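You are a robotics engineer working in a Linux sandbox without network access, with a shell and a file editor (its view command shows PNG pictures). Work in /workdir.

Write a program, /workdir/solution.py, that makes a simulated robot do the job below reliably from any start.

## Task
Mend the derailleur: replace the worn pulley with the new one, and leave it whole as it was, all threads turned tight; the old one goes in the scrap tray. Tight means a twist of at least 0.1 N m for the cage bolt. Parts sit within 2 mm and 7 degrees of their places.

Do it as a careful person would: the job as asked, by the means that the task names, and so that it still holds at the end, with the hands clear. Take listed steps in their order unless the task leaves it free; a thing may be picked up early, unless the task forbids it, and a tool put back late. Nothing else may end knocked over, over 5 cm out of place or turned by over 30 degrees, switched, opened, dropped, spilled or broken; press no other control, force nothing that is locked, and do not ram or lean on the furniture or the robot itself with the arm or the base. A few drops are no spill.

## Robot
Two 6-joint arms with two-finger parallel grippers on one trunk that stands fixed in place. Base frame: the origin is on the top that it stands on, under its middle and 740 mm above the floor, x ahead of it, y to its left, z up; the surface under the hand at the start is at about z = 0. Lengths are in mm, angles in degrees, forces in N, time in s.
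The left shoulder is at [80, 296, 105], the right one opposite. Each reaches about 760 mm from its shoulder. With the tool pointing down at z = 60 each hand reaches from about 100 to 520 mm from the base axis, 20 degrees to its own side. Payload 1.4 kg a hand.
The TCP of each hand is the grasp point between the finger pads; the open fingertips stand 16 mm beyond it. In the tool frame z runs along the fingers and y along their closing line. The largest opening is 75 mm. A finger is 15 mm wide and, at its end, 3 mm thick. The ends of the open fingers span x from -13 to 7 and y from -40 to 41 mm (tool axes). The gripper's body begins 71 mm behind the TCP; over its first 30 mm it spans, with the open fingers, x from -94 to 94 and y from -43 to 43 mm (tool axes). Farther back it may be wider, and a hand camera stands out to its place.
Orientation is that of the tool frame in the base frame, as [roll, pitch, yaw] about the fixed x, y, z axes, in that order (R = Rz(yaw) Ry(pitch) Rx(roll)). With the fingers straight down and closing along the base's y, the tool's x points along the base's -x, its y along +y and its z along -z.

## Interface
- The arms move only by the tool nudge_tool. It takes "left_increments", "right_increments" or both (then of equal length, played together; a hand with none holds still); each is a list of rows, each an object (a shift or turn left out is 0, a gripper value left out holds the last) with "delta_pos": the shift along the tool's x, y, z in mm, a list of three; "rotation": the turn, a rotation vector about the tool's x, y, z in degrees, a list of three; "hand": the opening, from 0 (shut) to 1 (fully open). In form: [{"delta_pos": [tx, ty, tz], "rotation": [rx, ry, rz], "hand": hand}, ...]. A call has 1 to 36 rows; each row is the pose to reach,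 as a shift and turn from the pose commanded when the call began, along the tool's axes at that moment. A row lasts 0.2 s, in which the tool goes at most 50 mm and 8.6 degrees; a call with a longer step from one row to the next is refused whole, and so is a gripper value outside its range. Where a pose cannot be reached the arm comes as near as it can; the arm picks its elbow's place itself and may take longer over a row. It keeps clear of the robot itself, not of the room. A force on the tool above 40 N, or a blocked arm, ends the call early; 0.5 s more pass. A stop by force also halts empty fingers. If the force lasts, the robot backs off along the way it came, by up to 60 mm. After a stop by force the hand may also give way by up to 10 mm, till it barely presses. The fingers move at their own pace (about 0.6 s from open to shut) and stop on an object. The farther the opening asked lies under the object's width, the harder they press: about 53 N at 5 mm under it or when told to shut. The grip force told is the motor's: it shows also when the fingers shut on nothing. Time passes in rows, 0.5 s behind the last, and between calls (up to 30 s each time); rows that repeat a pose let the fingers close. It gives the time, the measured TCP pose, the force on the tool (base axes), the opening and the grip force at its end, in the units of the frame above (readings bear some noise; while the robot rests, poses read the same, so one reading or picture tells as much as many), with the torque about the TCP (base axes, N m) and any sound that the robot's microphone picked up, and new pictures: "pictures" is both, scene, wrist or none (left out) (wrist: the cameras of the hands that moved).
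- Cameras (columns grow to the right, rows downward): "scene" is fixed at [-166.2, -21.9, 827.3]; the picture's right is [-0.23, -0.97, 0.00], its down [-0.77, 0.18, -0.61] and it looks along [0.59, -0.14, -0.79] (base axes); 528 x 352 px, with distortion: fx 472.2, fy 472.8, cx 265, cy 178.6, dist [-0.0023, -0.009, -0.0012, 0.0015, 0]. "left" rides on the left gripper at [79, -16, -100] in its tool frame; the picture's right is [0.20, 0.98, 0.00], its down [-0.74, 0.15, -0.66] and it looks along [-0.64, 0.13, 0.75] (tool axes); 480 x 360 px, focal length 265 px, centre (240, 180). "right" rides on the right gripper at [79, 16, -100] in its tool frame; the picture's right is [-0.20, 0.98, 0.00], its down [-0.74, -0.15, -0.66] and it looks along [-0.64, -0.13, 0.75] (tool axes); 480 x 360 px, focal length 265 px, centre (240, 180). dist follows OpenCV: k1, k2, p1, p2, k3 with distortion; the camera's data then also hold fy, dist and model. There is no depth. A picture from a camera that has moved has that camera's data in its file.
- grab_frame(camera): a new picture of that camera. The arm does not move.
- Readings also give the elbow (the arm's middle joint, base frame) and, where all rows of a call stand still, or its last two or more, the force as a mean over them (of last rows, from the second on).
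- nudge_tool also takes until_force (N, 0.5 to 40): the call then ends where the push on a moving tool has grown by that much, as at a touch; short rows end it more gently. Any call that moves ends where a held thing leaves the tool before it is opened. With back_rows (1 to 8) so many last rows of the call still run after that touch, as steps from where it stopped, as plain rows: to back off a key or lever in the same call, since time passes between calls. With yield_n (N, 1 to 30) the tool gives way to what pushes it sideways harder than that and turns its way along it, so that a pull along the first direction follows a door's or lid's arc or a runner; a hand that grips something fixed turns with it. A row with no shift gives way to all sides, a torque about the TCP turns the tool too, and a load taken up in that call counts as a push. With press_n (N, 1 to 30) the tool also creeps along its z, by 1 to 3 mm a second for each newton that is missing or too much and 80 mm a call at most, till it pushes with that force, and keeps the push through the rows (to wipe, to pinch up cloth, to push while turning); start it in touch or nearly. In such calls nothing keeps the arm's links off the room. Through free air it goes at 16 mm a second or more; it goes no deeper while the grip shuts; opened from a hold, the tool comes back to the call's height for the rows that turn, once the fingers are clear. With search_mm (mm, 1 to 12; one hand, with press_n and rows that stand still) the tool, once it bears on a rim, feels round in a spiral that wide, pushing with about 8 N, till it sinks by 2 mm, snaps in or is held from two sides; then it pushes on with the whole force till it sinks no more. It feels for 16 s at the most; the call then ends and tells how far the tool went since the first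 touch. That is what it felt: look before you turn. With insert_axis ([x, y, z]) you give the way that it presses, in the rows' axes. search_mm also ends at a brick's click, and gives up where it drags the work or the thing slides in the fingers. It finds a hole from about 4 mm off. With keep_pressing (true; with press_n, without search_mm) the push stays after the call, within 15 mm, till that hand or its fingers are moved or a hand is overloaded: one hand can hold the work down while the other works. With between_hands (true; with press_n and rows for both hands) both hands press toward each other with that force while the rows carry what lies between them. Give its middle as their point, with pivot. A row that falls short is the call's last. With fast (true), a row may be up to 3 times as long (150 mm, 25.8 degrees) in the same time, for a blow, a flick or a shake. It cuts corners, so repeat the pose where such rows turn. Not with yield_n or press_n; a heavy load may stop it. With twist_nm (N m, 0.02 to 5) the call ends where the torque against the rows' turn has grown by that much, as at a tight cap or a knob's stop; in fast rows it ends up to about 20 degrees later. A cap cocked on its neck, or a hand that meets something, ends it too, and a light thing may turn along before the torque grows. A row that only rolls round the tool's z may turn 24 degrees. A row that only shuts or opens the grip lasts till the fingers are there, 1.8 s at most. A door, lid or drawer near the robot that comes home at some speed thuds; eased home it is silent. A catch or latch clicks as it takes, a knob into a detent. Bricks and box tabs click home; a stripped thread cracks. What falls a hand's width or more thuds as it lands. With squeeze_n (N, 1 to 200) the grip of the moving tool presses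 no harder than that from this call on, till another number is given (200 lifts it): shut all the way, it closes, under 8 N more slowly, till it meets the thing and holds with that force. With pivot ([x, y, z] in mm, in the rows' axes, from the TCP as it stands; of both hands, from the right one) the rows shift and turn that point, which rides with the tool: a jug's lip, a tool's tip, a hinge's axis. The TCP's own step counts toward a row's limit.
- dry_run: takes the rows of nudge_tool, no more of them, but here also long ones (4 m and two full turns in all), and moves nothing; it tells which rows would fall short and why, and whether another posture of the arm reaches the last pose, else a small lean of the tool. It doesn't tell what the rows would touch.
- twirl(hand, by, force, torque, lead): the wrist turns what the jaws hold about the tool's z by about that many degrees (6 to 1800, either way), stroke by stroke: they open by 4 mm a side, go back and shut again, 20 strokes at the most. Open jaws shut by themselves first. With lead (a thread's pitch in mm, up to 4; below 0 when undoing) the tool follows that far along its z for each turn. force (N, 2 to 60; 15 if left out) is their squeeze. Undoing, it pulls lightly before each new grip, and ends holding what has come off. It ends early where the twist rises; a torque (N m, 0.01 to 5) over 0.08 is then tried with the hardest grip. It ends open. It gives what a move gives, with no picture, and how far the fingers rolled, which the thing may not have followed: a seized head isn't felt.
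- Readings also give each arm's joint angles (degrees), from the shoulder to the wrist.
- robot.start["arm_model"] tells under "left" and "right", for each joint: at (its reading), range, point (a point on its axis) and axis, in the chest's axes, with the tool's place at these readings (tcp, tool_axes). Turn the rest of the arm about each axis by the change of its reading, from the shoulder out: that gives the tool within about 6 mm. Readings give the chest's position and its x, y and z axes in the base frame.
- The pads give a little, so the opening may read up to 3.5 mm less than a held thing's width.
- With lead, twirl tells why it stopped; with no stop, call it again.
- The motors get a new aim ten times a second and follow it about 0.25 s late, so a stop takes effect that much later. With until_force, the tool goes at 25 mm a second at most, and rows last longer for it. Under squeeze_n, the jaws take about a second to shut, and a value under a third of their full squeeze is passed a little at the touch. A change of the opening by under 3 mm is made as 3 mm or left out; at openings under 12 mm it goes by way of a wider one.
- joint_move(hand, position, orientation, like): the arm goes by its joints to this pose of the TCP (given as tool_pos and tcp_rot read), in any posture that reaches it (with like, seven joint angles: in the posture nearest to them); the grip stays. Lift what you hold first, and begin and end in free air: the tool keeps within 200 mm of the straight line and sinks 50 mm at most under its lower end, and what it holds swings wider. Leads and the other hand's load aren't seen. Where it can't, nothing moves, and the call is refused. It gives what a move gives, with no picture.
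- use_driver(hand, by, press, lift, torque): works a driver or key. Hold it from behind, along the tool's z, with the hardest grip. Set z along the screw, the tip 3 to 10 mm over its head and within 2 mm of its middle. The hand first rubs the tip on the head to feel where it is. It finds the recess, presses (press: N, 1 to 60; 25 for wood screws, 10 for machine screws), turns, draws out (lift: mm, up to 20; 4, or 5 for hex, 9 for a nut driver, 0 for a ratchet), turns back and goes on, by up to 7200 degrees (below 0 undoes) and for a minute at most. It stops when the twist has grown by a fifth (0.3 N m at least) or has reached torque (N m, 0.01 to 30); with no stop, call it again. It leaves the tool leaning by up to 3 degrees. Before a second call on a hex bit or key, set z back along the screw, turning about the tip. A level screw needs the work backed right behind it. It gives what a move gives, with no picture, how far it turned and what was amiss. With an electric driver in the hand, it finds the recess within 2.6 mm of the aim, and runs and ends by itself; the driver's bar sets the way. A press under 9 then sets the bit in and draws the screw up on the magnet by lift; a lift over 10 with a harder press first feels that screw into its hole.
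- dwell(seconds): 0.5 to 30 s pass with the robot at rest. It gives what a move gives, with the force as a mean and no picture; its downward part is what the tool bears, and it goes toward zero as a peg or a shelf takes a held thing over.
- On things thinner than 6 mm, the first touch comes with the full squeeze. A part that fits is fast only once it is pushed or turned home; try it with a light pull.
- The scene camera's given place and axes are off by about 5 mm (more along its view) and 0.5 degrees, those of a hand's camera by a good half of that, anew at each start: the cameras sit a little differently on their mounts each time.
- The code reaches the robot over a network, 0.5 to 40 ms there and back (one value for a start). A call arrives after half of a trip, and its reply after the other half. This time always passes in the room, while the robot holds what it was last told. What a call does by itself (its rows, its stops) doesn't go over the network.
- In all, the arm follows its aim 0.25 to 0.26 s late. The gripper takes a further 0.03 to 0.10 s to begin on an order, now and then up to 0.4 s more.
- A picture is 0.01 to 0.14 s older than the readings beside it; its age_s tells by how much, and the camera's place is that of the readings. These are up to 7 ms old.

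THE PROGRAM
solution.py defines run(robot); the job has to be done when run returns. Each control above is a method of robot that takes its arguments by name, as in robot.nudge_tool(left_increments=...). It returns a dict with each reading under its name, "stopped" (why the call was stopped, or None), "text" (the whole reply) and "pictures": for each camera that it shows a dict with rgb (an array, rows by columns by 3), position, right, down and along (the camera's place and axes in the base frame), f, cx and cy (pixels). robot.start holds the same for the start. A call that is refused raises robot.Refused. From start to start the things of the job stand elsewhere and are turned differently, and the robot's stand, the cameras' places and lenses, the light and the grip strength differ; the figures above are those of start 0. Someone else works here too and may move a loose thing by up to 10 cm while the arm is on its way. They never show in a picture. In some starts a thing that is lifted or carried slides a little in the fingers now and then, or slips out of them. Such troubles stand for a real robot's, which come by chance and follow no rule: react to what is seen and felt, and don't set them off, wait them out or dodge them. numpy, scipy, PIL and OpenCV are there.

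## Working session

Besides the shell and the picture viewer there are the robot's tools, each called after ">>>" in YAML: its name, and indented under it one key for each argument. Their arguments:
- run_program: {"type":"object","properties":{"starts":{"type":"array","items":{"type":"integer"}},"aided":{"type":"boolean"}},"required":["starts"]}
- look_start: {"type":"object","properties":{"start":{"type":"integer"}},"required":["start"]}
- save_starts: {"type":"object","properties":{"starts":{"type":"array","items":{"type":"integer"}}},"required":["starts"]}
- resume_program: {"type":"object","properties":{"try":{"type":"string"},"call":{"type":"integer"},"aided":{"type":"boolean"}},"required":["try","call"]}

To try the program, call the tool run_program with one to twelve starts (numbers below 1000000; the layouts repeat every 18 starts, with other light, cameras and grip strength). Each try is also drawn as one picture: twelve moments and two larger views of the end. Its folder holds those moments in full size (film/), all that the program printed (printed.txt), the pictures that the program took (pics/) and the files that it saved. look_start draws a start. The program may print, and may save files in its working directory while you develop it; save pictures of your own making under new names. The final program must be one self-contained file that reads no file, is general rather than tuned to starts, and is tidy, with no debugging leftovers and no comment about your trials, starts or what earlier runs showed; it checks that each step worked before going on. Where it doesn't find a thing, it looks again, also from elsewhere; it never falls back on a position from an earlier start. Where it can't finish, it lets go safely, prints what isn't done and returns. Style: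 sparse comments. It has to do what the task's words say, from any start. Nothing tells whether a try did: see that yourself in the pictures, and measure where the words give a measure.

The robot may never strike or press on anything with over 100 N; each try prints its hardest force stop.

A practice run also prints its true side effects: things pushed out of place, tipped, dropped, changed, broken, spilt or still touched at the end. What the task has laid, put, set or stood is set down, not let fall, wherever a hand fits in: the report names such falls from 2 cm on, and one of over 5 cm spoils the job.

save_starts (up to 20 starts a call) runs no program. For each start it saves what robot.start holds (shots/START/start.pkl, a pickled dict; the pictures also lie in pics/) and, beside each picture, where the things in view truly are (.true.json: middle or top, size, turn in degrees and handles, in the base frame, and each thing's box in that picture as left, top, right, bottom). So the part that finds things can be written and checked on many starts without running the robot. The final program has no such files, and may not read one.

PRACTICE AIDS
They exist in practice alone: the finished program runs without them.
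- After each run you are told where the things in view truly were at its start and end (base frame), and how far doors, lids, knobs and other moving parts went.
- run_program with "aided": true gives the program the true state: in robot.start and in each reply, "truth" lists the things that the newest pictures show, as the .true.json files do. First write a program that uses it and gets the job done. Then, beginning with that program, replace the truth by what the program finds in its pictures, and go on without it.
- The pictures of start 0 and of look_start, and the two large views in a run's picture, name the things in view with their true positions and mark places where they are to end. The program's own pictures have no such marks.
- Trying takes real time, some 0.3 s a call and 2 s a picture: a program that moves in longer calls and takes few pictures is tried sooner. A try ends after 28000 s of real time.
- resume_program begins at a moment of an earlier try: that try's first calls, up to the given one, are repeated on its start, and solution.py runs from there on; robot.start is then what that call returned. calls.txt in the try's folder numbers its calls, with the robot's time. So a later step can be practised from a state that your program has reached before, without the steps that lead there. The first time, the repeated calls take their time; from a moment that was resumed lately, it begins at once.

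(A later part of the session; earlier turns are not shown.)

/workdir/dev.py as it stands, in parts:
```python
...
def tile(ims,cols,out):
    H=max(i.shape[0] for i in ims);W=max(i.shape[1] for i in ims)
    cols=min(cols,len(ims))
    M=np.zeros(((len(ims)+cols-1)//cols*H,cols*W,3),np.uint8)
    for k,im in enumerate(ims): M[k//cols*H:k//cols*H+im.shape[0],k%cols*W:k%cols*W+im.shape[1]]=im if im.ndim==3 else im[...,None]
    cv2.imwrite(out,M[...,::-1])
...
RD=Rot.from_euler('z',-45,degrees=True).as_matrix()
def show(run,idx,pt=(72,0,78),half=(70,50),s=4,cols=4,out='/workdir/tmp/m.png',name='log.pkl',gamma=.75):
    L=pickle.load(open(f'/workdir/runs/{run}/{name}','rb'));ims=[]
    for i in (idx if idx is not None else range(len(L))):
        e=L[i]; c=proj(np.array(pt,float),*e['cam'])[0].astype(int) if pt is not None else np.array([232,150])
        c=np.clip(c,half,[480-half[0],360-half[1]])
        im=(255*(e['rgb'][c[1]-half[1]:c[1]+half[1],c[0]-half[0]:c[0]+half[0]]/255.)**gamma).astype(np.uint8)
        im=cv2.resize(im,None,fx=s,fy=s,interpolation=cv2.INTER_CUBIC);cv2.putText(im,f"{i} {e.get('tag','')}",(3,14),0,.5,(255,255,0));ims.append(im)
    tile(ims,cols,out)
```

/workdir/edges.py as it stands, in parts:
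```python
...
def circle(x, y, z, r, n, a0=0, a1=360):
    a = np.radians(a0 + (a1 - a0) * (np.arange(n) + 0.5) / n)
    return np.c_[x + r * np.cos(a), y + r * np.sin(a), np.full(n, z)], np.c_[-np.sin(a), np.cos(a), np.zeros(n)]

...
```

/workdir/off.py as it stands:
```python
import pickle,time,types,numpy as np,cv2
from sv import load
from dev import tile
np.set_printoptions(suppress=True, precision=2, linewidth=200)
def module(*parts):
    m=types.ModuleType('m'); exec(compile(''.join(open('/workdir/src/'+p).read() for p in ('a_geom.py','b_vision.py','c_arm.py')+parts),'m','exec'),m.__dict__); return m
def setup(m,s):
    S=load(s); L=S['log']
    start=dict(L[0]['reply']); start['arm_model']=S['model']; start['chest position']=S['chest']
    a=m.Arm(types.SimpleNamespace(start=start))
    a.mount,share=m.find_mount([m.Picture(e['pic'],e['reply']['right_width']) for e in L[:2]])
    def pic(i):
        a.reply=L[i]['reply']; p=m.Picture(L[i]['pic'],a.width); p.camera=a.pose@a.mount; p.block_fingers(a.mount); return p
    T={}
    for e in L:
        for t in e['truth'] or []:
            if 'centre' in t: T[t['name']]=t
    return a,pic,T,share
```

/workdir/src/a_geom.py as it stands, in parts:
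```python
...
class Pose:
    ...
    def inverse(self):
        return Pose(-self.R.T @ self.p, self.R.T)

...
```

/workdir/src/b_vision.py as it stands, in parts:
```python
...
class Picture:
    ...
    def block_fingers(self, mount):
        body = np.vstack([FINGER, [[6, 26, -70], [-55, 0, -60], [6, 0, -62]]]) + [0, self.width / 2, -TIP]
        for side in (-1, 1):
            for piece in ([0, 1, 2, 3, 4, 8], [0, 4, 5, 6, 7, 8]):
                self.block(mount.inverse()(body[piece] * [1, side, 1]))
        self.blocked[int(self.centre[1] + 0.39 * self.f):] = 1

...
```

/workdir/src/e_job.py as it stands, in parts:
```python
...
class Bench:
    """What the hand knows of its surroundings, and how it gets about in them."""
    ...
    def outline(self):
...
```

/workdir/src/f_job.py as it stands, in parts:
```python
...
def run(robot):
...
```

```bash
        raise Trouble("the bolt won't run down")

    def twist(self, step, count):
        """Turns clockwise in small steps and yields the torque against that, as a running mean."""
        readings = []
        for _ in range(count):
            self.arm.roll(-step, pace=1, touching=True)
            readings.append(self.arm.reply['right_wrist_torque'][2])
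            if len(readings) >= 4:
                yield np.mean(readings[-4:])

    def tighten(self, x):
        arm = self.arm
        yaw = self.wrist_range(x)[1] - 30
        best = 0
        self.come_to_bolt(x, yaw)
        for _ in range(3):
            self.grip_flange(x, yaw, 0, hard=True)
            for _ in range(2):
                arm.roll(-15, pace=0.5, touching=True)
            self.turn_back(x, yaw)
            self.servo(self.at(x, 0, 84, yaw))
            idle = np.mean(list(self.twist(2, 6)))
            self.grip_head(x, yaw - 12)
            for torque in self.twist(2, 22):
                best = max(best, torque - idle)
                if best > TIGHT + 0.025 or arm.width > 6.8:
                    break
            self.turn_back(x, yaw)
            if best > TIGHT + 0.005:
                print(f'A cage bolt holds a twist of {best:.2f} N m.')
                return
        print(f'Not certain: a cage bolt was only felt to hold {best:.2f} N m.')

    def grip_head(self, x, yaw):
        """Grips the hexagon across its flats, found by feel."""
        arm = self.arm
        for k in range(4):
            goal = self.at(x, 0, PLATE_Z + 2.2, yaw - 20 * k)
            arm.move(goal, 16)
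            arm.settle(goal, 0.4, 5)
            arm.fingers(0, squeeze_n=15)
            on_flats = arm.width < 6.6
            arm.fingers(16)
            if on_flats:
                break
        arm.fingers(0, squeeze_n=200)

    def inspect(self):
        self.leave()
        self.travel(self.at(SPAN / 2, 0, HIGH, 90 * np.sign(wrap(self.outward()))), OPEN)
        picture, seat = self.look(8), self.frame @ PLATE_SEAT
        seen = fit_part(picture, PLATE, [seat], ([2] * 3, [1, 2, 2]), 4)
        if seen is None or np.linalg.norm(seen.p - seat.p) > 2:
            raise Trouble('the cage plate is not seen on its seat')

    def withdraw(self):
        self.arm.fingers(max(self.arm.width, 36))
        self.leave()
        self.travel(self.outlook(-10, 230, 150))


def blend(expected, seen):
    return expected if seen is None else (expected + seen) / 2


def run(robot):
    job = Job(robot)
    steps = job.steps()
    try:
        while steps:
            steps[0][1]()
            steps.pop(0)
    except (Trouble, robot.Refused) as trouble:
        print(f'Stopped: {trouble}. Not done: ' + ', '.join(name for name, _ in steps) + '.')
    job.withdraw()
EOF
python3 - <<'EOF'
p='/workdir/src/b_vision.py'; s=open(p).read()
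s=s.replace('''    def block_fingers(''','''    def without(self, points):
        self.block(points)
        return self

    def block_fingers(''')
open(p,'w').write(s)
p='/workdir/src/a_geom.py'; s=open(p).read()
s=s.replace('import cv2\n','from itertools import chain\n\nimport cv2\n')
open(p,'w').write(s)
EOF
cat > src/z_dev.py <<'EOF'


# ---- development wrapper
import pickle, sys, types, io, traceback, time as _time
np.set_printoptions(suppress=True, precision=2, linewidth=200)
CONFIG = {}
exec(open('/workdir/config.py').read(), CONFIG)
_mod = sys.modules['sol'] = types.ModuleType('sol')
for _c in (Pose, Edges, Grid, Table, Chain, Arm, Job, Bench, Picture):
    _c.__module__ = 'sol'; setattr(_mod, _c.__name__, _c)
LOG = open('trace.txt', 'w'); PICS = []; STATE = dict(calls=0, job=None, truth=None)
def say(*a): print(*a, file=LOG, flush=True)
def where():
    j = STATE['job']; p = j.arm.pose if j.frame is None else j.frame.inverse() @ j.arm.pose
    yaw = heading(-p.R[:, 0]); return np.r_[p.p, turn_vector(p.R @ down(yaw).T)[:2], yaw].round(1)
class Spy:
    def __init__(self, robot): self.robot = robot; self.start = robot.start; self.Refused = robot.Refused
    def nudge_tool(self, **k):
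        STATE['calls'] += 1; return self.robot.nudge_tool(**k)
    def dwell(self, **k):
        STATE['calls'] += 1; return self.robot.dwell(**k)
    def grab_frame(self, **k):
        STATE['calls'] += 1; r = self.robot.grab_frame(**k); STATE['truth'] = r.get('truth'); return r
def callers(): return '<'.join(f.name for f in traceback.extract_stack()[-3:-8:-1] if not f.name.startswith(('_', '<', 'run')) or f.name == 'run_in')
_play = Arm.play
def _play2(self, aims, widths=None, touching=False, **o):
    _play(self, aims, widths, touching, **o); r = self.reply
    extra = [l for l in r['text'].split('\n') if l.strip() and not l.strip().startswith(("left_", "right_", "chest", "time_s", "right joints", "stopped", "left joints"))]
    say(STATE['calls'], f"{r['time_s']:.0f}s", callers(), len(aims), where(), 'F', r['right_contact_force'], 'Mz', r['right_wrist_torque'][2], 'w', r['right_width'], r['stopped'] or '', extra or '')
Arm.play = _play2
_picture = Arm.picture
def _picture2(self):
    p = _picture(self); PICS.append(dict(call=STATE['calls'], pic=p, who=callers(), truth=STATE['truth'])); j = STATE['job']
    say(STATE['calls'], 'picture', len(PICS) - 1, callers())
    for t in STATE['truth'] or []:
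        if 'centre' in t and any(n in t['name'] for n in ('pulley', 'bolt', 'plate')):
            key = (t['name'], tuple(t['centre']), t['yaw'], t['tilt'])
            if key not in STATE.setdefault('told', set()):
                STATE['told'].add(key); g = STATE.get('guide')
                if t['name'] == 'guide pulley' and g is None: STATE['guide'] = g = Pose([*t['centre'][:2], 0], spin(-45))
                say('      truth', t['name'], g.inverse()(t['centre']).round(1) if g else t['centre'], t['yaw'], t['tilt'])
    return p
Arm.picture = _picture2
_init = Fit.__init__
def _init2(self, *a, **k): _init(self, *a, **k); STATE.setdefault('fits', []).append(self)
Fit.__init__ = _init2
def watch(owner, name, tell):
    f = owner[name] if isinstance(owner, dict) else getattr(owner, name)
    def _g(*a, **k):
        STATE['fits'] = []; r = f(*a, **k); fits = STATE['fits']; best = max(fits, key=lambda f: f.count()) if fits else None
        say('     ', name, *(('n', best.count(), round(best.share(), 2)) if best else ()), *tell(r, best, *a)); return r
    owner.__setitem__(name, _g) if isinstance(owner, dict) else setattr(owner, name, _g)
def told(p):
    if p is None: return ('None',)
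    d = STATE['job'].frame.inverse() @ p; return d.p.round(1), 'axis', np.degrees(np.arcsin(d.R[:2, 2])).round(1), 'yaw', round(heading(d.R[:, 0]), 1)
watch(Bench, 'look', lambda r, f, *a: ('corr', f.x.round(1), 'at', where()))
watch(Job, 'bolt_height', lambda r, f, *a: (r if r is None else round(r, 2),))
watch(globals(), 'fit_part', lambda r, f, *a: (a[1].name[0], *told(r)))
watch(Bench, 'plan', lambda r, f, *a: told(r and r[-1] @ Pose(R=down(0))))
watch(Bench, 'free_spot', lambda r, f, *a: told(r))
watch(Table, 'tray', lambda r, f, *a: told(r))
watch(Table, 'leaflet', lambda r, f, *a: told(r))
watch(Table, 'red_spot', lambda r, f, *a: told(None if r is None else Pose([*r, 0])))
def run(robot):
    spy = Spy(robot); first = 0
    if CONFIG.get('state') and 'arm_model' not in robot.start or CONFIG.get('force'):
        first, STATE['calls'], STATE['guide'], job = pickle.load(open('/workdir/runs/' + CONFIG['state'], 'rb')); job.arm.robot = spy
    else: job = Job(spy)
    STATE['job'] = job; steps = job.steps(); t0 = _time.time()
    try:
        for k, (name, step) in enumerate(steps):
            if k < first or k in CONFIG.get('skip', ()): continue
            if k > CONFIG.get('last', 99): break
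            job.arm.robot = None; keep = job.arm.reply; job.arm.reply = {a: b for a, b in keep.items() if a not in ('pictures', 'truth')}
            pickle.dump((k, STATE['calls'], STATE.get('guide'), job), open(f'step{k}.pkl', 'wb')); job.arm.robot = spy
            say('=====', k, name, 'after call', STATE['calls'], round(_time.time() - t0))
            CONFIG.get('instead', {}).get(k, lambda job, g: step())(job, globals())
        print('ran through')
    except Exception as e:
        print('FAILED in', name, 'call', STATE['calls'], repr(e)[:200]); say(traceback.format_exc())
    try: job.withdraw()
    finally:
        say('=====', 'end', STATE['calls'], round(_time.time() - t0))
        pickle.dump(dict(frame=job.frame and (job.frame.p, job.frame.R), mount=(job.arm.mount.p, job.arm.mount.R), pics=[dict(call=e['call'], who=e['who'], truth=e['truth'], rgb=e['pic'].rgb, cam=(e['pic'].camera.p, e['pic'].camera.R), width=e['pic'].width) for e in PICS]), open('pics.pkl', 'wb'))
EOF
cat > mk.sh <<'EOF'
cd /workdir; python3 build.py d_find.py e_job.py f_job.py $1 && python3 -m py_compile solution.py
EOF
echo "" > config.py; sh mk.sh z_dev.py; wc -l solution.py
```

```text
1480 solution.py
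```

>>> run_program:
  starts: [1]
  aided: true

```text
start 1: the program ran to its end; ended at 936 s after 756 calls; force stops 0; side effects: none; picture: runs/028_start1/film.png
truly, at the start (base frame, mm): guide pulley middle [341.0, -203.0, 67.0], turned -45.0 degrees; new pulley middle [360.0, -281.0, 5.0], turned -11.0 degrees; cage plate middle [366.0, -228.0, 80.0], turned -45.0 degrees; cage bolt middle [341.0, -202.0, 75.0], turned -45.0 degrees; cage bolt middle [392.0, -253.0, 75.0], turned -45.0 degrees; worn pulley middle [392.0, -254.0, 67.0], turned -45.0 degrees; scrap tray top [225.0, -30.0, 4.0], turned -45.0 degrees; derailleur parts board middle [564.0, -419.0, 26.0], turned -66.0 degrees; hex driver middle [629.0, -467.0, 84.0], turned -66.0 degrees; scrap tray middle [225.0, -30.0, 13.0], turned -45.0 degrees; derailleur leaflet middle [567.0, 33.0, 133.0], turned -36.0 degrees
truly, at the end (base frame, mm): guide pulley middle [341.0, -203.0, 67.0], turned -45.0 degrees; new pulley middle [392.0, -253.0, 67.0], turned 103.0 degrees; cage plate middle [366.0, -227.0, 80.0], turned -45.0 degrees; cage bolt middle [341.0, -202.0, 75.0], turned -54.0 degrees; cage bolt middle [392.0, -253.0, 75.0], turned 146.0 degrees; worn pulley middle [227.0, -34.0, 9.0], turned 46.0 degrees; scrap tray top [225.0, -30.0, 4.0], turned -45.0 degrees; derailleur parts board middle [564.0, -419.0, 26.0], turned -66.0 degrees; scrap tray middle [225.0, -30.0, 13.0], turned -45.0 degrees; hex driver middle [629.0, -467.0, 84.0], turned -66.0 degrees; derailleur leaflet middle [567.0, 33.0, 133.0], turned -36.0 degrees
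A cage bolt holds a twist of 0.13 N m.
A cage bolt holds a twist of 0.13 N m.
FAILED in checking the derailleur call 754 Trouble('the cage plate is not seen on its seat')
```

```bash
cd /workdir; wc -l src/[a-f]_*.py; T=runs/028_start1/trace.txt; grep -E "=====" $T; grep -E "^      (fit_part|plan|free_spot|tray|leaflet|red_spot)|truth (new|worn|cage plate)" $T | cut -c1-120; grep bolt_height $T | awk '{printf "%s(%s) ",$5,$3}'; echo; grep " look " $T | head -16 | cut -c1-130; tail -22 $T | cut -c1-200
```

```text
  226 src/a_geom.py
  165 src/b_vision.py
  206 src/c_arm.py
  124 src/d_find.py
  228 src/e_job.py
  447 src/f_job.py
 1396 total
===== 0 finding the parts after call 0 0
===== 1 undoing the first cage bolt after call 30 17
===== 2 undoing the second cage bolt after call 139 113
===== 3 taking the cage plate off after call 248 211
===== 4 scrapping the worn pulley after call 270 230
===== 5 fitting the new pulley after call 303 255
===== 6 putting the cage plate back after call 360 306
===== 7 running the second cage bolt in after call 401 338
===== 8 running the first cage bolt in after call 509 433
===== 9 tightening the first cage bolt after call 614 538
===== 10 tightening the second cage bolt after call 686 606
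===== 11 checking the derailleur after call 751 675
===== end 756 679
      truth new pulley [ 68.6 -41.7   5. ] -11.0 0
      truth cage plate [35.4  0.  80. ] -45.0 0
      truth worn pulley [72.1  0.  67. ] -45.0 0
      leaflet [  6.8 232.9   0. ] axis [0. 0.] yaw 7.5
      tray [-200.2   42.8    0. ] axis [0. 0.] yaw -177.5
      red_spot [ 67.1 -50.5   0. ] axis [0. 0.] yaw 47.5
      truth cage plate [35.4  1.4 80. ] -45.0 0
      free_spot n 52 0.81 [  82.  -134.8    0. ] axis [0. 0.] yaw 47.5
      truth cage plate [35.4  0.  98. ] -45.0 0
      fit_part n 23 0.96 plate [34.6  0.1 93.8] axis [0.7 0.8] yaw 0.2
      plan [  83.4 -134.7    5.1] axis [-0.8 -0.6] yaw -0.2
      truth cage plate [  80.6 -134.4    7. ] -45.0 0
      truth worn pulley [70.  -2.1 83. ] -47.0 1
      fit_part n 22 0.88 worn [70.1 -3.  77.8] axis [0.8 0.7] yaw 178.5
      plan [-200.2   43.1   10.7] axis [ 0.1 -0.4] yaw 104.8
      truth worn pulley [-198.7   37.5  124. ] 46.0 1
      tray [-203.2   45.5    0. ] axis [0. 0.] yaw -177.5
      truth worn pulley [-200.1   38.9    9. ] 46.0 0
      fit_part n 33 0.92 worn [-200.2   37.8    4.5] axis [0.3 0.3] yaw -121.6
      plan [ 67.1 -50.5  11.6] axis [0. 0.] yaw -57.5
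      red_spot [ 69.5 -41.9   0. ] axis [0. 0.] yaw 47.5
      fit_part n 53 0.95 new [ 68.8 -42.8   2.2] axis [-1.3  1.5] yaw 50.9
      plan [ 68.8 -42.8   8.9] axis [0. 0.] yaw -69.1
      fit_part n 45 0.88 new [ 67.8 -41.5  -0. ] axis [-0.6  0.5] yaw 51.1
      truth new pulley [-22.6 -62.2   5. ] -10.0 0
      fit_part n 0 0.0 new None
      plan [ 68.8 -42.8   8.9] axis [0. 0.] yaw -69.1
      red_spot [-20.2 -62.7   0. ] axis [0. 0.] yaw 47.5
      fit_part n 51 0.94 new [-21.5 -63.5   2. ] axis [-0.5  0.1] yaw 51.4
      plan [-21.5 -63.5   8.6] axis [0. 0.] yaw -53.6
      fit_part n 56 1.0 new [-22.2 -63.5   0.9] axis [0.  0.2] yaw 51.2
      fit_part n 46 1.0 new [-22.5 -63.4   0.2] axis [ 0.1 -0.1] yaw 51.4
      fit_part n 44 1.0 new [-22.4 -63.3  -0.1] axis [-0.1 -0.1] yaw 51.5
      truth new pulley [-22.6 -63.6  16. ] -10.0 1
      fit_part n 31 0.76 new [-23.2 -64.6  10.3] axis [0.6 0.3] yaw 51.6
      truth new pulley [ 72.1  -1.4 104. ] 104.0 1
      fit_part n 40 0.98 new [73.3 -1.3 97.4] axis [0.2 0.1] yaw 165.4
      truth new pulley [71.4  0.7 87. ] 104.0 1
      truth new pulley [70.7  0.  86. ] 104.0 1
      truth new pulley [71.4  0.7 67. ] 103.0 0
      fit_part n 53 1.0 new [72.5  0.4 61.5] axis [0.8 0.5] yaw 164.1
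      plan [  82.1 -135.     4.1] axis [0. 0.] yaw -0.0
      fit_part n 66 1.0 plate [  81.4 -134.5    3.3] axis [0.6 0.2] yaw -0.1
      fit_part n 39 0.95 plate [  81.1 -134.2    3.6] axis [0.6 0.3] yaw -0.1
      truth cage plate [ 36.1  -0.7 109. ] -45.0 1
      fit_part n 23 0.96 plate [ 37.   -0.8 105.3] axis [-0.  -0.3] yaw -0.2
      truth cage plate [36.8 -0.  93. ] -45.0 0
      truth cage plate [34.6  0.7 90. ] -45.0 1
      truth cage plate [34.6  0.7 80. ] -45.0 0
      fit_part n 27 0.63 plate [35.4 -0.3 77.2] axis [0.3 0.3] yaw -0.5
      fit_part n 33 0.69 plate [34.9 -0.7 78.3] axis [0.2 0.2] yaw -1.0
0.1(22) 0.96(12) 1.59(21) 2.2(24) 2.67(23) 3.19(22) 3.8(24) 4.22(22) 4.5(21) 5.22(24) 4.81(23) 5.16(23) 0.19(23) 1.28(20) 1.58(18) 2.31(24) 2.6(24) 3.39(24) 3.69(23) 4.21(24) 4.86(23) 5.32(23) 4.97(24) 4.98(24) 6.96(13) 5.96(21) 5.7(24) 4.91(22) 4.49(19) 3.87(24) 3.86(19) 2.37(24) 1.71(21) 2.1(24) 1.5(24) 0.29(23) -0.83(24) 4.55(24) 4.13(24) 3.63(24) 3.08(24) 2.68(24) 2.08(24) 1.6(24) 1.14(24) 0.6(24) -0.05(18) -0.18(24) -0.09(24) -0.16(21) 0.03(24) -0.72(24) -0.52(24) -0.58(24) 
      look n 106 0.78 corr [ 2.4 -1.1 -0.  -0.2  0.  -0.1] at [ 36.4  -3.6 110.2  -0.4   0.3  60.8]
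      look n 125 0.81 corr [-1.   0.8  0.2  0.2  0.3  0.2] at [ 43.3   1.8 109.9  -0.6   0.5   6.1]
      look n 107 0.88 corr [-0.8 -0.5 -0.1 -0.5 -0.  -0.2] at [ 37.6  -0.1 109.8  18.7 -11.3  60.5]
      look n 113 0.8 corr [ 0.8  0.4 -0.2  0.1  0.2 -0.1] at [ 35.4  11.3 110.4   0.3   0.4 100.3]
      look n 108 0.81 corr [-0.1  0.8 -0.6 -0.1  0.3 -0. ] at [ 21.   14.7 109.   -0.4   0.3 140.6]
      look n 60 0.82 corr [ 0.   0.7 -0.8  0.2 -0.4  0.2] at [-169.   -56.4  148.3    0.7   -0.5  102.7]
      look n 71 0.83 corr [-0.6  0.3 -0.8  0.1 -0.4  0.2] at [-59.1 -61.3 149.1   0.1  -0.4  74.7]
      look n 97 0.84 corr [ 0.1  0.7 -0.2  0.  -0.3  0.3] at [  34.3 -111.   150.5    0.3   -0.2   47.8]
      look n 6 0.67 corr [ 0.4  1.   0.2  0.1 -0.1  0.1] at [  91.4 -199.9  150.5   -0.2   -0.1   20.6]
      look n 0 0.0 corr [0. 0. 0. 0. 0. 0.] at [ 188.4 -157.3  210.1    7.1  -18.5   21.4]
      look n 0 0.0 corr [0. 0. 0. 0. 0. 0.] at [141.9 -71.8 209.3  12.2 -15.6  38.4]
      look n 61 0.87 corr [-0.6 -0.3 -0.4  0.1  0.3  0.1] at [ 70.4  -5.4 208.9  16.2 -11.2  55.3]
      look n 83 0.86 corr [-0.1 -0.1  0.2 -0.1  0.2 -0.1] at [-19.   37.9 209.7  18.8  -5.9  72.4]
      look n 109 0.84 corr [-0.8  0.6  0.1 -0.2 -0.   0.1] at [ -0.2   0.4 104.7   0.   -0.4 -48.8]
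      look n 92 0.78 corr [ 0.1 -0.9 -0.  -0.2 -0.  -0.1] at [  0.4  -0.6  87.5  -0.2  -0.3 -49.4]
      look n 61 0.62 corr [-1.   1.5  0.1  0.1 -0.   0.3] at [ -8.1   1.5  76.7   0.1   1.7 -32. ]
      look n 38 0.84 corr [ 0.2 -0.7 -0.6  0.1 -0.  -0.1] at [ 72.4  -0.9  80.3  -0.3   0.4 136.3]
      bolt_height n 24 1.0 -0.58
===== 11 checking the derailleur after call 751 675
752 930s go<move<leave<inspect 3 [ 73.5   0.4 109.8  -0.    0.3 136.6] F [0.6, 0.3, 0.1] Mz 0.03 w 21.4  
753 932s travel<travel<inspect 7 [ 35.1  -1.5 106.1   0.2   0.5  90.2] F [-0.3, -0.8, 0.2] Mz 0.04 w 74.9  
754 picture 106 picture<look<inspect
      look n 72 0.71 corr [ 0.1 -1.   0.  -0.1  0.  -0.1] at [ 35.9  -2.1 106.2   0.1   0.4  90.1]
      fit_part n 33 0.69 plate [34.9 -0.7 78.3] axis [0.2 0.2] yaw -1.0
Traceback (most recent call last):
  File "solution.py", line 1473, in run
    CONFIG.get('instead', {}).get(k, lambda job, g: step())(job, globals())
    ~~~~~~~~~~~~~~~~~~~~~~~~~~~~~~~~~~~~~~~~~~~~~~~~~~~~~~~^^^^^^^^^^^^^^^^
  File "solution.py", line 1473, in <lambda>
    CONFIG.get('instead', {}).get(k, lambda job, g: step())(job, globals())
                                                    ~~~~^^
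  File "solution.py", line 1375, in inspect
    raise Trouble('the cage plate is not seen on its seat')
<run_path>.Trouble: the cage plate is not seen on its seat

755 934s fingers<withdraw 3 [ 36.1  -2.2 106.2   0.1   0.4  90.1] F [0.3, 0.0, -0.4] Mz 0.0 w 74.9  
756 936s travel<travel<withdraw 8 [  62.7 -135.6  150.4    0.1   -0.1   37.5] F [1.3, -0.3, 0.5] Mz -0.03 w 74.9  
===== end 756 679
```

```bash
cd /workdir; cat > pv.py <<'EOF'
import sys,pickle,glob,numpy as np,cv2
from off import module
from dev import tile
m=module('d_find.py','e_job.py','f_job.py')
def load(run):
    d=glob.glob(f'/workdir/runs/{run}*')[0] if not run.startswith('/') else run
    return pickle.load(open(d+'/pics.pkl','rb'))
def picture(S,i):
    e=S['pics'][i]; p=m.Picture(dict(rgb=e['rgb'],f=265.2,cx=240,cy=180),e['width']); p.camera=m.Pose(*e['cam']); p.block_fingers(m.Pose(*S['mount'])); return p
def show(run,idx,box=(90,0,390,210),s=2,cols=3,over=False,gamma=.8):
    S=load(run); ims=[]
    for i in idx:
        p=picture(S,i); x0,y0,x1,y1=box
        im=cv2.resize((255*(p.rgb[y0:y1,x0:x1]/255.)**gamma).astype(np.uint8),None,fx=s,fy=s,interpolation=cv2.INTER_CUBIC)
        if over:
            b=m.Bench.__new__(m.Bench); b.on_post,b.plate_on=over
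            e,c=b.outline(); px,n,seen=p.outline(e,p.camera.inverse()@m.Pose(*S['frame']),c)
            for u in px[seen]: cv2.circle(im,tuple(((u-[x0,y0])*s).astype(int).tolist()),1,(0,255,0),-1)
        cv2.putText(im,f"{i} {S['pics'][i]['who'].replace('picture<','')[:34]}",(3,14),0,.5,(255,255,0)); ims.append(im)
    tile(ims,cols,'/workdir/tmp/m.png')
EOF
grep -n "picture" runs/028_start1/trace.txt | grep -E "run_in" | awk '{printf "%s ",$3}'; python3 -c "
from pv import *
show('028',[106,69,72,76,78,85],box=(60,0,400,200),s=2,cols=2,over=('new',True))"; sed -n '/===== 7/,/===== 8/p' runs/028_start1/trace.txt | grep -E "look n|bolt_h" | cut -c1-120 | head -30
```

```text
70 72 73 74 75 76 77 78 79 80 81 82 83 84 86 87 88 89 90 91 92 93 94 95       look n 59 0.92 corr [ 0.1 -0.2 -0.2  0.6  0.1 -0. ] at [ 71.2   1.2 105.2   0.2   0.8 170.9]
      look n 47 0.92 corr [-0.6  0.4 -0.4  0.4 -0.1  0.1] at [ 71.5  -0.2  88.1   0.1   0.4 170.9]
      bolt_height n 13 0.54 6.96
      look n 29 0.81 corr [-0.3 -0.8 -0.8  0.3 -0.1 -0.2] at [ 73.5   1.   83.3  -0.5  -0.2 156.2]
      bolt_height n 21 0.88 5.96
      look n 28 0.82 corr [-0.1 -1.1 -0.6  0.2  0.  -0.1] at [ 73.    0.6  85.    0.1  -0.  156.4]
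      bolt_height n 24 1.0 5.7
      look n 26 0.84 corr [-0.3 -1.  -0.6  0.3  0.  -0.2] at [ 72.6  -2.2  82.7  -0.3   0.1 155.9]
      bolt_height n 22 0.92 4.91
      look n 28 0.85 corr [-0.3 -1.1 -0.6  0.2  0.  -0.1] at [ 72.7   0.2  83.9   0.1   0.  156.1]
      bolt_height n 19 0.79 4.49
      look n 29 0.85 corr [-0.2 -1.2 -0.4  0.2  0.1 -0.1] at [ 73.    0.2  85.3   0.4  -0.2 156.4]
      bolt_height n 24 1.0 3.87
      look n 27 0.82 corr [-0.4 -1.3 -0.6  0.1  0.  -0.1] at [ 72.    1.5  82.3   0.1   0.2 156.4]
      bolt_height n 19 0.79 3.86
      look n 26 0.81 corr [-0.3 -0.8 -0.5  0.3 -0.  -0.2] at [ 71.7  -0.5  80.4  -0.1   0.3 156.5]
      bolt_height n 24 1.0 2.37
      look n 26 0.84 corr [-0.3 -0.8 -0.6  0.3  0.  -0. ] at [ 73.7  -1.6  81.5  -0.2  -0.1 156.3]
      bolt_height n 21 0.88 1.71
      look n 25 0.86 corr [-0.3 -1.3 -0.5  0.2 -0.1 -0.2] at [ 72.3  -1.5  80.9  -0.3   0.1 156.5]
      bolt_height n 24 1.0 2.1
      look n 26 0.84 corr [-0.4 -1.1 -0.5  0.3 -0.1 -0.2] at [ 71.7   1.   79.2  -0.6   0.3 156.6]
      bolt_height n 24 1.0 1.5
      look n 24 0.8 corr [-0.6 -0.4 -0.5  0.3 -0.  -0.1] at [ 73.5   0.7  80.4  -0.1   0.1 156.5]
      bolt_height n 23 0.96 0.29
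      look n 36 0.86 corr [-0.3  0.4 -0.4  0.5 -0.   0. ] at [ 74.1   0.2  78.6   0.5  -0.7 171. ]
      bolt_height n 24 1.0 -0.83
```

View /workdir/tmp/m.png

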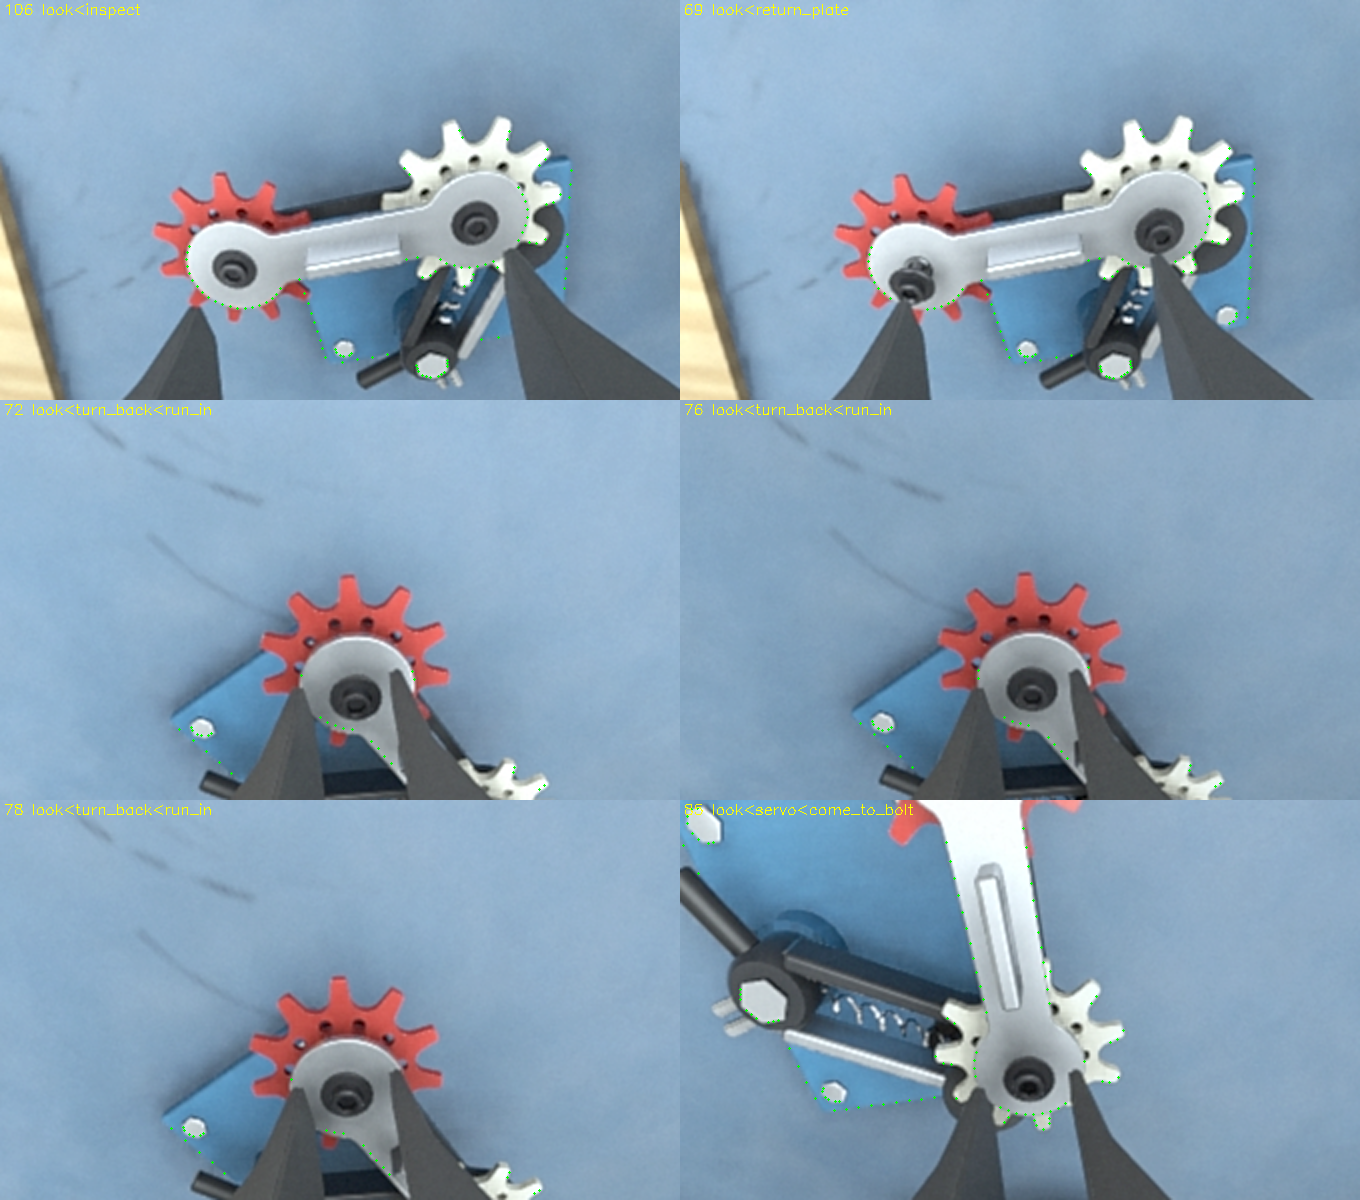

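```bash
cd /workdir; T=runs/028_start1/trace.txt; sed -n '/===== 1/,/===== 2/p' $T | grep -v truth| cut -c1-175 | sed -n '7,36p'; echo; sed -n '/===== 7/,/===== 8/p' $T | grep -v truth | cut -c1-215 | tail -28
```

```text
35 31s go<move<settle<servo<come_to_bolt 1 [  1.2   0.6  89.2   0.2  -0.1 -49.5] F [1.9, 0.4, 0.4] Mz 0.06 w 21.4  
36 32s go<move<settle<servo<come_to_bolt 1 [ -0.6  -0.1  88.3   0.1  -0.2 -49. ] F [-0.7, -0.5, -0.6] Mz -0.02 w 21.4  
37 33s go<move<settle<servo<come_to_bolt 1 [  0.1  -0.   88.7   0.3   0.2 -49.5] F [-1.4, 0.0, -0.3] Mz 0.01 w 21.4  
38 33s go<move<settle<servo<come_to_bolt 1 [  0.5  -0.6  87.5  -0.1  -0.1 -49.5] F [1.2, 0.7, 0.2] Mz -0.02 w 21.4  
39 34s go<move<settle<servo<come_to_bolt 1 [ -0.3  -0.   87.5  -0.1  -0.1 -49.3] F [0.0, 0.4, -0.3] Mz 0.0 w 21.4  
40 picture 15 picture<look<servo<come_to_bolt
      look n 92 0.78 corr [ 0.1 -0.9 -0.  -0.2 -0.  -0.1] at [  0.4  -0.6  87.5  -0.2  -0.3 -49.4]
      bolt_height n 22 0.92 0.1
41 35s go<move<grip_flange<undo 1 [ -1.2  -0.8  76.5  -0.1   0.  -48.9] F [0.1, -0.1, 0.7] Mz -0.01 w 21.4  
42 36s go<move<settle<grip_flange<undo 1 [  1.2  -0.   77.3  -0.1   0.  -49.5] F [1.2, 1.1, 0.4] Mz -0.03 w 21.4  
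43 36s go<move<settle<grip_flange<undo 1 [  0.2   0.5  78.4   0.3  -0.1 -49. ] F [0.9, 0.1, 0.2] Mz 0.0 w 21.4  
44 37s go<move<settle<grip_flange<undo 1 [ -0.1   0.7  78.3   0.2  -0.2 -49. ] F [1.1, 0.6, -0.3] Mz 0.0 w 21.4  
45 38s go<move<settle<grip_flange<undo 1 [ -0.6  -0.7  78.2  -0.2   0.  -49.5] F [1.1, -0.6, -0.2] Mz -0.01 w 21.4  
46 39s go<move<grip_flange<undo 5 [ -0.1  -0.3  76.    0.2   0.1 -49.2] F [0.8, -0.4, 5.5] Mz 0.0 w 21.4  
47 40s fingers<grip_flange<undo 3 [ -0.1   1.   76.2   0.6  -0.1 -49.2] F [0.5, 0.4, 2.9] Mz 0.03 w 11.8  
48 47s roll<undo 31 [   2.3   -0.    75.8    0.7   -0.5 -177.6] F [-0.7, 0.1, 4.2] Mz -0.01 w 11.8  
49 49s fingers<turn_back<undo 3 [   2.3    1.4   76.     0.9   -0.6 -177.4] F [-0.3, -0.1, 3.1] Mz 0.01 w 20.8  
50 49s go<shift<turn_back<undo 1 [   1.9    1.    76.3    0.8   -0.6 -177.4] F [-0.8, -1.2, 0.2] Mz -0.02 w 20.8  
51 52s roll<turn_back<undo 12 [ -5.8   0.8  76.6  -0.    1.5 -32.4] F [-0.5, 0.5, 0.8] Mz 0.03 w 20.8  
52 picture 16 picture<look<turn_back<undo
      look n 61 0.62 corr [-1.   1.5  0.1  0.1 -0.   0.3] at [ -8.1   1.5  76.7   0.1   1.7 -32. ]
      bolt_height n 12 0.67 0.96
53 53s go<move<grip_flange<undo 3 [ -0.7   1.2  76.1   0.2   0.  -49.4] F [1.0, -0.7, 1.6] Mz 0.01 w 20.8  
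54 54s go<move<settle<grip_flange<undo 1 [  1.6   0.1  76.5   0.2  -0.5 -49.4] F [-0.2, 0.5, 0.9] Mz -0.03 w 20.8  
55 55s go<move<settle<grip_flange<undo 1 [  1.2  -0.   76.3   0.   -0.4 -49.2] F [-1.9, 0.6, -0.8] Mz -0.02 w 20.8  
56 56s go<move<settle<grip_flange<undo 1 [  0.6  -1.7  76.5  -0.2  -0.2 -49.2] F [-0.2, -0.2, -0.8] Mz -0.02 w 20.8  
57 56s go<move<settle<grip_flange<undo 1 [  0.1  -0.5  76.6  -0.2  -0.2 -49.2] F [-1.8, -0.5, 0.5] Mz 0.0 w 20.8  
58 58s fingers<grip_flange<undo 3 [  0.8  -0.6  76.7  -0.4   0.  -49.4] F [-0.3, 0.1, 0.2] Mz 0.0 w 12.2  
59 61s roll<undo 13 [  -0.3   -0.3   77.3   -0.5    0.5 -177.7] F [0.8, 1.5, 0.4] Mz -0.03 w 12.2  
60 62s fingers<turn_back<undo 3 [  -0.4   -0.3   76.6   -0.2    0.4 -177.2] F [0.0, 0.0, -0.5] Mz -0.01 w 21.1  

489 610s roll<run_in 13 [ 71.8   1.4  78.2  -0.2   0.4 -60.9] F [1.4, -0.6, 1.4] Mz -0.03 w 6.1  
490 611s fingers<turn_back<run_in 3 [ 71.6   1.6  77.7  -0.2   0.5 -61. ] F [0.0, 0.7, 0.1] Mz 0.03 w 21.1  
491 612s go<shift<turn_back<run_in 1 [ 71.9   0.8  78.6  -0.5   0.5 -61.4] F [2.2, -0.1, 0.8] Mz 0.03 w 21.1  
492 615s roll<turn_back<run_in 12 [ 71.7   1.   79.2  -0.6   0.3 156.6] F [0.7, -0.3, -0.7] Mz -0.01 w 21.1  
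493 picture 81 picture<look<turn_back<run_in
      look n 26 0.84 corr [-0.4 -1.1 -0.5  0.3 -0.1 -0.2] at [ 71.7   1.   79.2  -0.6   0.3 156.6]
      bolt_height n 24 1.0 1.5
494 616s go<move<grip_flange<run_in 2 [ 71.   -0.7  76.3  -0.1  -0.1 170.8] F [-0.8, 0.9, -0.8] Mz -0.03 w 21.1  
495 616s go<move<settle<grip_flange<run_in 1 [ 71.8   0.4  77.7   0.   -0.2 170.8] F [-0.6, -0.2, -0.6] Mz -0.04 w 21.1  
496 618s fingers<grip_flange<run_in 3 [ 72.2   0.2  77.9   0.   -0.2 171.2] F [-1.1, 1.2, 2.1] Mz 0.07 w 6.4  
497 621s roll<run_in 13 [ 72.5  -0.   78.1  -0.1  -0.  -61.1] F [-1.2, -0.2, 0.4] Mz -0.03 w 6.4  
498 623s fingers<turn_back<run_in 3 [ 71.9   0.8  78.1  -0.1  -0.  -61.3] F [1.0, 0.2, 0.1] Mz 0.01 w 21.4  
499 623s go<shift<turn_back<run_in 1 [ 72.8   1.3  81.7  -0.1  -0.1 -61.3] F [-0.3, -0.1, -1.4] Mz 0.0 w 21.4  
500 626s roll<turn_back<run_in 12 [ 73.5   0.7  80.4  -0.1   0.1 156.5] F [0.3, 0.3, 1.0] Mz 0.0 w 21.4  
501 picture 82 picture<look<turn_back<run_in
      look n 24 0.8 corr [-0.6 -0.4 -0.5  0.3 -0.  -0.1] at [ 73.5   0.7  80.4  -0.1   0.1 156.5]
      bolt_height n 23 0.96 0.29
502 627s go<move<grip_flange<run_in 2 [ 72.   -0.   77.8   0.1   0.1 171. ] F [0.0, -0.1, 0.1] Mz -0.01 w 21.4  
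503 629s go<move<grip_flange<run_in 6 [ 71.9  -0.6  75.9   0.2  -0.1 170.9] F [-0.4, 0.4, 5.3] Mz 0.02 w 21.4  
504 630s fingers<grip_flange<run_in 3 [ 74.6   0.   76.    0.5  -0.9 171. ] F [-0.8, 1.0, 1.5] Mz -0.09 w 11.8  
505 631s roll<run_in 31 [ 75.5  -0.6  76.6   0.5  -1.  159.6] F [1.2, 0.9, 1.3] Mz -0.02 w 11.8 stopped in row 3 (right hand): the torque grew by the amount asked; the commanded pose is now the measured one 
506 633s fingers<turn_back<run_in 3 [ 75.9   0.7  76.8   0.7  -1.2 159.6] F [0.0, 0.1, 2.0] Mz -0.04 w 20.8  
507 633s go<shift<turn_back<run_in 1 [ 74.9  -0.4  78.8   0.3  -1.1 159.6] F [-0.2, 0.6, -1.2] Mz -0.01 w 20.8  
508 634s roll<turn_back<run_in 2 [ 74.7   0.1  79.    0.1  -1.1 171. ] F [2.5, 0.0, -0.1] Mz -0.06 w 20.8  
509 picture 83 picture<look<turn_back<run_in
      look n 36 0.86 corr [-0.3  0.4 -0.4  0.5 -0.   0. ] at [ 74.1   0.2  78.6   0.5  -0.7 171. ]
      bolt_height n 24 1.0 -0.83
===== 8 running the first cage bolt in after call 509 433
```

```bash
cd /workdir; T=runs/028_start1/trace.txt; sed -n '/===== 9/,/===== 10/p' $T | grep -vE "settle|look n" | sed 's/<tighten//; s/F \[[^]]*\]//' | cut -c1-120 | sed -n '5,70p'; echo; sed -n '/===== 10/,/===== 11/p' $T | grep -E "twist|truth|fingers" | sed 's/<tighten//; s/F \[[^]]*\]//' | awk '{print}' | cut -c1-110
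```

```text
618 779s go<move<servo<come_to_bolt 1 [ -1.4  -1.4  85.9  -0.3   0.  152.6]  Mz 0.02 w 20.5  
622 picture 97 picture<look<servo<come_to_bolt
      bolt_height n 24 1.0 -0.09
623 782s go<move<grip_flange 1 [ -0.4  -0.5  78.7   0.    0.  152.6]  Mz 0.0 w 20.5  
628 786s go<move<grip_flange 5 [ -0.1   0.4  76.4   0.7  -0.3 152.8]  Mz -0.04 w 20.5  
629 788s fingers<grip_flange 3 [  0.    0.4  76.4   0.7  -0.4 152.8]  Mz 0.03 w 11.8  
630 795s roll 32 [  0.9  -0.1  76.4   0.4  -0.8 139. ]  Mz 0.1 w 11.8  
631 802s roll 32 [  1.3  -1.   76.7  -0.   -0.7 123.6]  Mz 0.07 w 11.8  
632 803s fingers<turn_back 3 [  2.4   0.3  76.9   0.3  -1.3 123.2]  Mz -0.03 w 20.8  
633 804s go<shift<turn_back 1 [  2.5  -0.1  77.1   0.3  -1.3 123.1]  Mz -0.03 w 20.8  
634 805s roll<turn_back 3 [  0.1   3.2  76.9   1.   -0.1 150.8]  Mz -0.02 w 20.8  
635 picture 98 picture<look<turn_back
      truth cage bolt [-0.7  0.7 75. ] -52.0 0
      bolt_height n 21 1.0 -0.16
636 806s go<move<servo 1 [  0.5  -2.4  79.4  -1.    0.2 152.6]  Mz -0.03 w 20.8  
643 picture 99 picture<look<servo
644 811s roll<twist 4 [  0.4  -2.   83.9   0.1  -0.1 151. ]  Mz 0.03 w 20.8  
645 813s roll<twist 4 [ -0.7  -2.3  84.3   0.1  -0.1 148.8]  Mz 0.0 w 20.8  
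646 814s roll<twist 4 [ -0.5  -2.3  84.    0.1  -0.2 146.7]  Mz 0.01 w 20.8  
647 815s roll<twist 4 [ -0.5  -1.5  84.    0.2  -0.2 144.8]  Mz 0.03 w 20.8  
648 817s roll<twist 4 [ -0.6  -1.6  84.1   0.2  -0.2 143.1]  Mz 0.0 w 20.8  
649 818s roll<twist 4 [ -0.9  -1.6  84.    0.3  -0.2 141. ]  Mz 0.01 w 20.8  
650 819s go<move<grip_head 1 [ -0.4   0.2  78.6  -0.1  -0.2 140.5]  Mz 0.02 w 16.0  
656 824s fingers<grip_head 3 [ -0.6   0.6  78.6   0.3   0.  140.8]  Mz 0.03 w 6.7  
657 825s fingers<grip_head 3 [ -0.3   0.6  79.1   0.3  -0.  140.8]  Mz -0.02 w 15.7  
658 826s go<move<grip_head 3 [ -1.   -0.7  78.    0.1   0.1 120.7]  Mz 0.04 w 15.7  
663 831s fingers<grip_head 3 [  0.    0.   78.4  -0.1   0.1 120.9]  Mz 0.01 w 7.4  
664 832s fingers<grip_head 3 [  0.    0.2  78.4  -0.1   0.1 120.9]  Mz -0.01 w 16.3  
665 833s go<move<grip_head 3 [  0.3   3.   78.9   0.1  -0.1 101.1]  Mz 0.04 w 16.3  
671 838s fingers<grip_head 3 [  0.4   0.3  78.2  -0.2  -0.1 100.7]  Mz -0.04 w 7.7  
672 840s fingers<grip_head 3 [  0.2   0.5  78.1  -0.2  -0.1 100.7]  Mz -0.01 w 15.7  
673 841s go<move<grip_head 3 [-0.2  0.6 78.   0.1  0.1 80.7]  Mz 0.03 w 15.7  
675 843s fingers<grip_head 3 [ 0.5  0.  78.7  0.  -0.2 80.8]  Mz 0.03 w 6.7  
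676 844s fingers<grip_head 3 [ 0.7  0.3 79.3  0.1 -0.2 80.8]  Mz 0.02 w 15.7  
677 846s fingers<grip_head 3 [ 0.4  0.3 79.  -0.  -0.2 80.9]  Mz 0.04 w 6.1  
678 847s roll<twist 4 [ 1.   0.1 79.   0.  -0.3 80.1]  Mz 0.07 w 6.1  
679 848s roll<twist 4 [ 1.  -0.  79.   0.  -0.3 78.4]  Mz 0.15 w 6.1  
680 850s roll<twist 4 [ 1.1 -0.1 79.   0.1 -0.4 76.6]  Mz 0.16 w 6.4  
681 851s roll<twist 4 [ 1.  -0.1 79.  -0.  -0.2 74.4]  Mz 0.13 w 6.4  
682 852s roll<twist 4 [ 1.  -0.  79.  -0.  -0.2 72.7]  Mz 0.15 w 6.4  
683 854s fingers<turn_back 3 [-0.   0.3 79.   0.  -0.3 71.5]  Mz 0.03 w 21.4  
684 854s go<shift<turn_back 1 [-0.5  0.2 81.  -0.1 -0.3 71.4]  Mz 0.02 w 21.4  
685 856s roll<turn_back 5 [  0.5   0.2  81.8  -0.1   0.2 144.6]  Mz 0.01 w 21.4  
686 picture 100 picture<look<turn_back
      truth cage bolt [-0.7  0.7 75. ] -54.0 0
      bolt_height n 24 1.0 0.03
===== 10 tightening the second cage bolt after call 686 606

703 869s fingers<grip_flange 3 [ 72.2   0.1  75.4   0.3  -0.4 140.8]  Mz -0.06 w 12.2  
706 884s fingers<turn_back 3 [ 73.   -1.5  75.8  -0.2  -0.8 111.6]  Mz 0.08 w 20.8  
      truth cage bolt [71.4  0.7 75. ] 146.0 0
716 891s roll<twist 4 [ 70.3   0.2  82.   -0.3   0.1 139. ]  Mz -0.03 w 21.1  
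717 892s roll<twist 4 [ 70.7   0.3  82.6  -0.1   0.1 137.2]  Mz 0.0 w 21.1  
718 894s roll<twist 4 [ 70.6   0.2  82.7  -0.   -0.  135.2]  Mz -0.01 w 21.1  
719 895s roll<twist 4 [ 70.5   1.1  82.8   0.1  -0.1 133.3]  Mz 0.03 w 21.1  
720 896s roll<twist 4 [ 70.5   1.3  82.3  -0.1  -0.  131.2]  Mz 0.04 w 21.1  
721 898s roll<twist 4 [ 70.    1.1  82.2   0.1  -0.1 129.3]  Mz 0.03 w 21.1  
728 904s fingers<grip_head 3 [ 73.2  -0.6  77.4  -0.1  -0.2 128.6]  Mz -0.05 w 7.4  
729 905s fingers<grip_head 3 [ 72.5  -1.4  76.7  -0.2  -0.3 128.6]  Mz 0.04 w 16.3  
736 912s fingers<grip_head 3 [ 72.6   0.2  78.6   0.2   0.  108.6]  Mz -0.08 w 6.4  
737 913s fingers<grip_head 3 [ 72.    0.1  79.4   0.2  -0.2 108.5]  Mz 0.03 w 15.4  
738 914s fingers<grip_head 3 [ 72.2   0.1  79.   -0.1  -0.1 108.4]  Mz -0.1 w 6.4  
739 916s roll<twist 4 [ 71.7   0.4  79.1   0.   -0.1 106.7]  Mz -0.02 w 6.1  
740 917s roll<twist 4 [ 72.5  -0.3  79.    0.1  -0.3 105. ]  Mz -0.08 w 6.1  
741 918s roll<twist 4 [ 72.5  -0.3  79.   -0.1  -0.2 103.5]  Mz -0.02 w 6.1  
742 920s roll<twist 4 [ 72.8  -0.4  79.1   0.1  -0.5 101.7]  Mz 0.07 w 6.1  
743 921s roll<twist 4 [ 72.5  -0.3  79.    0.1  -0.6 100.3]  Mz 0.11 w 6.1  
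744 922s roll<twist 4 [72.9 -0.5 79.1 -0.2 -0.2 98.3]  Mz 0.07 w 6.1  
745 923s roll<twist 4 [72.8 -0.4 79.1 -0.1 -0.3 96.7]  Mz 0.17 w 6.1  
746 925s roll<twist 4 [72.9 -0.3 79.   0.1 -0.3 94.8]  Mz 0.17 w 6.1  
747 926s roll<twist 4 [72.8 -0.5 79.1 -0.3 -0.2 92.7]  Mz 0.17 w 6.4  
748 927s fingers<turn_back 3 [72.7 -1.  79.1 -0.3 -0.2 91.5]  Mz 0.05 w 21.4  
```

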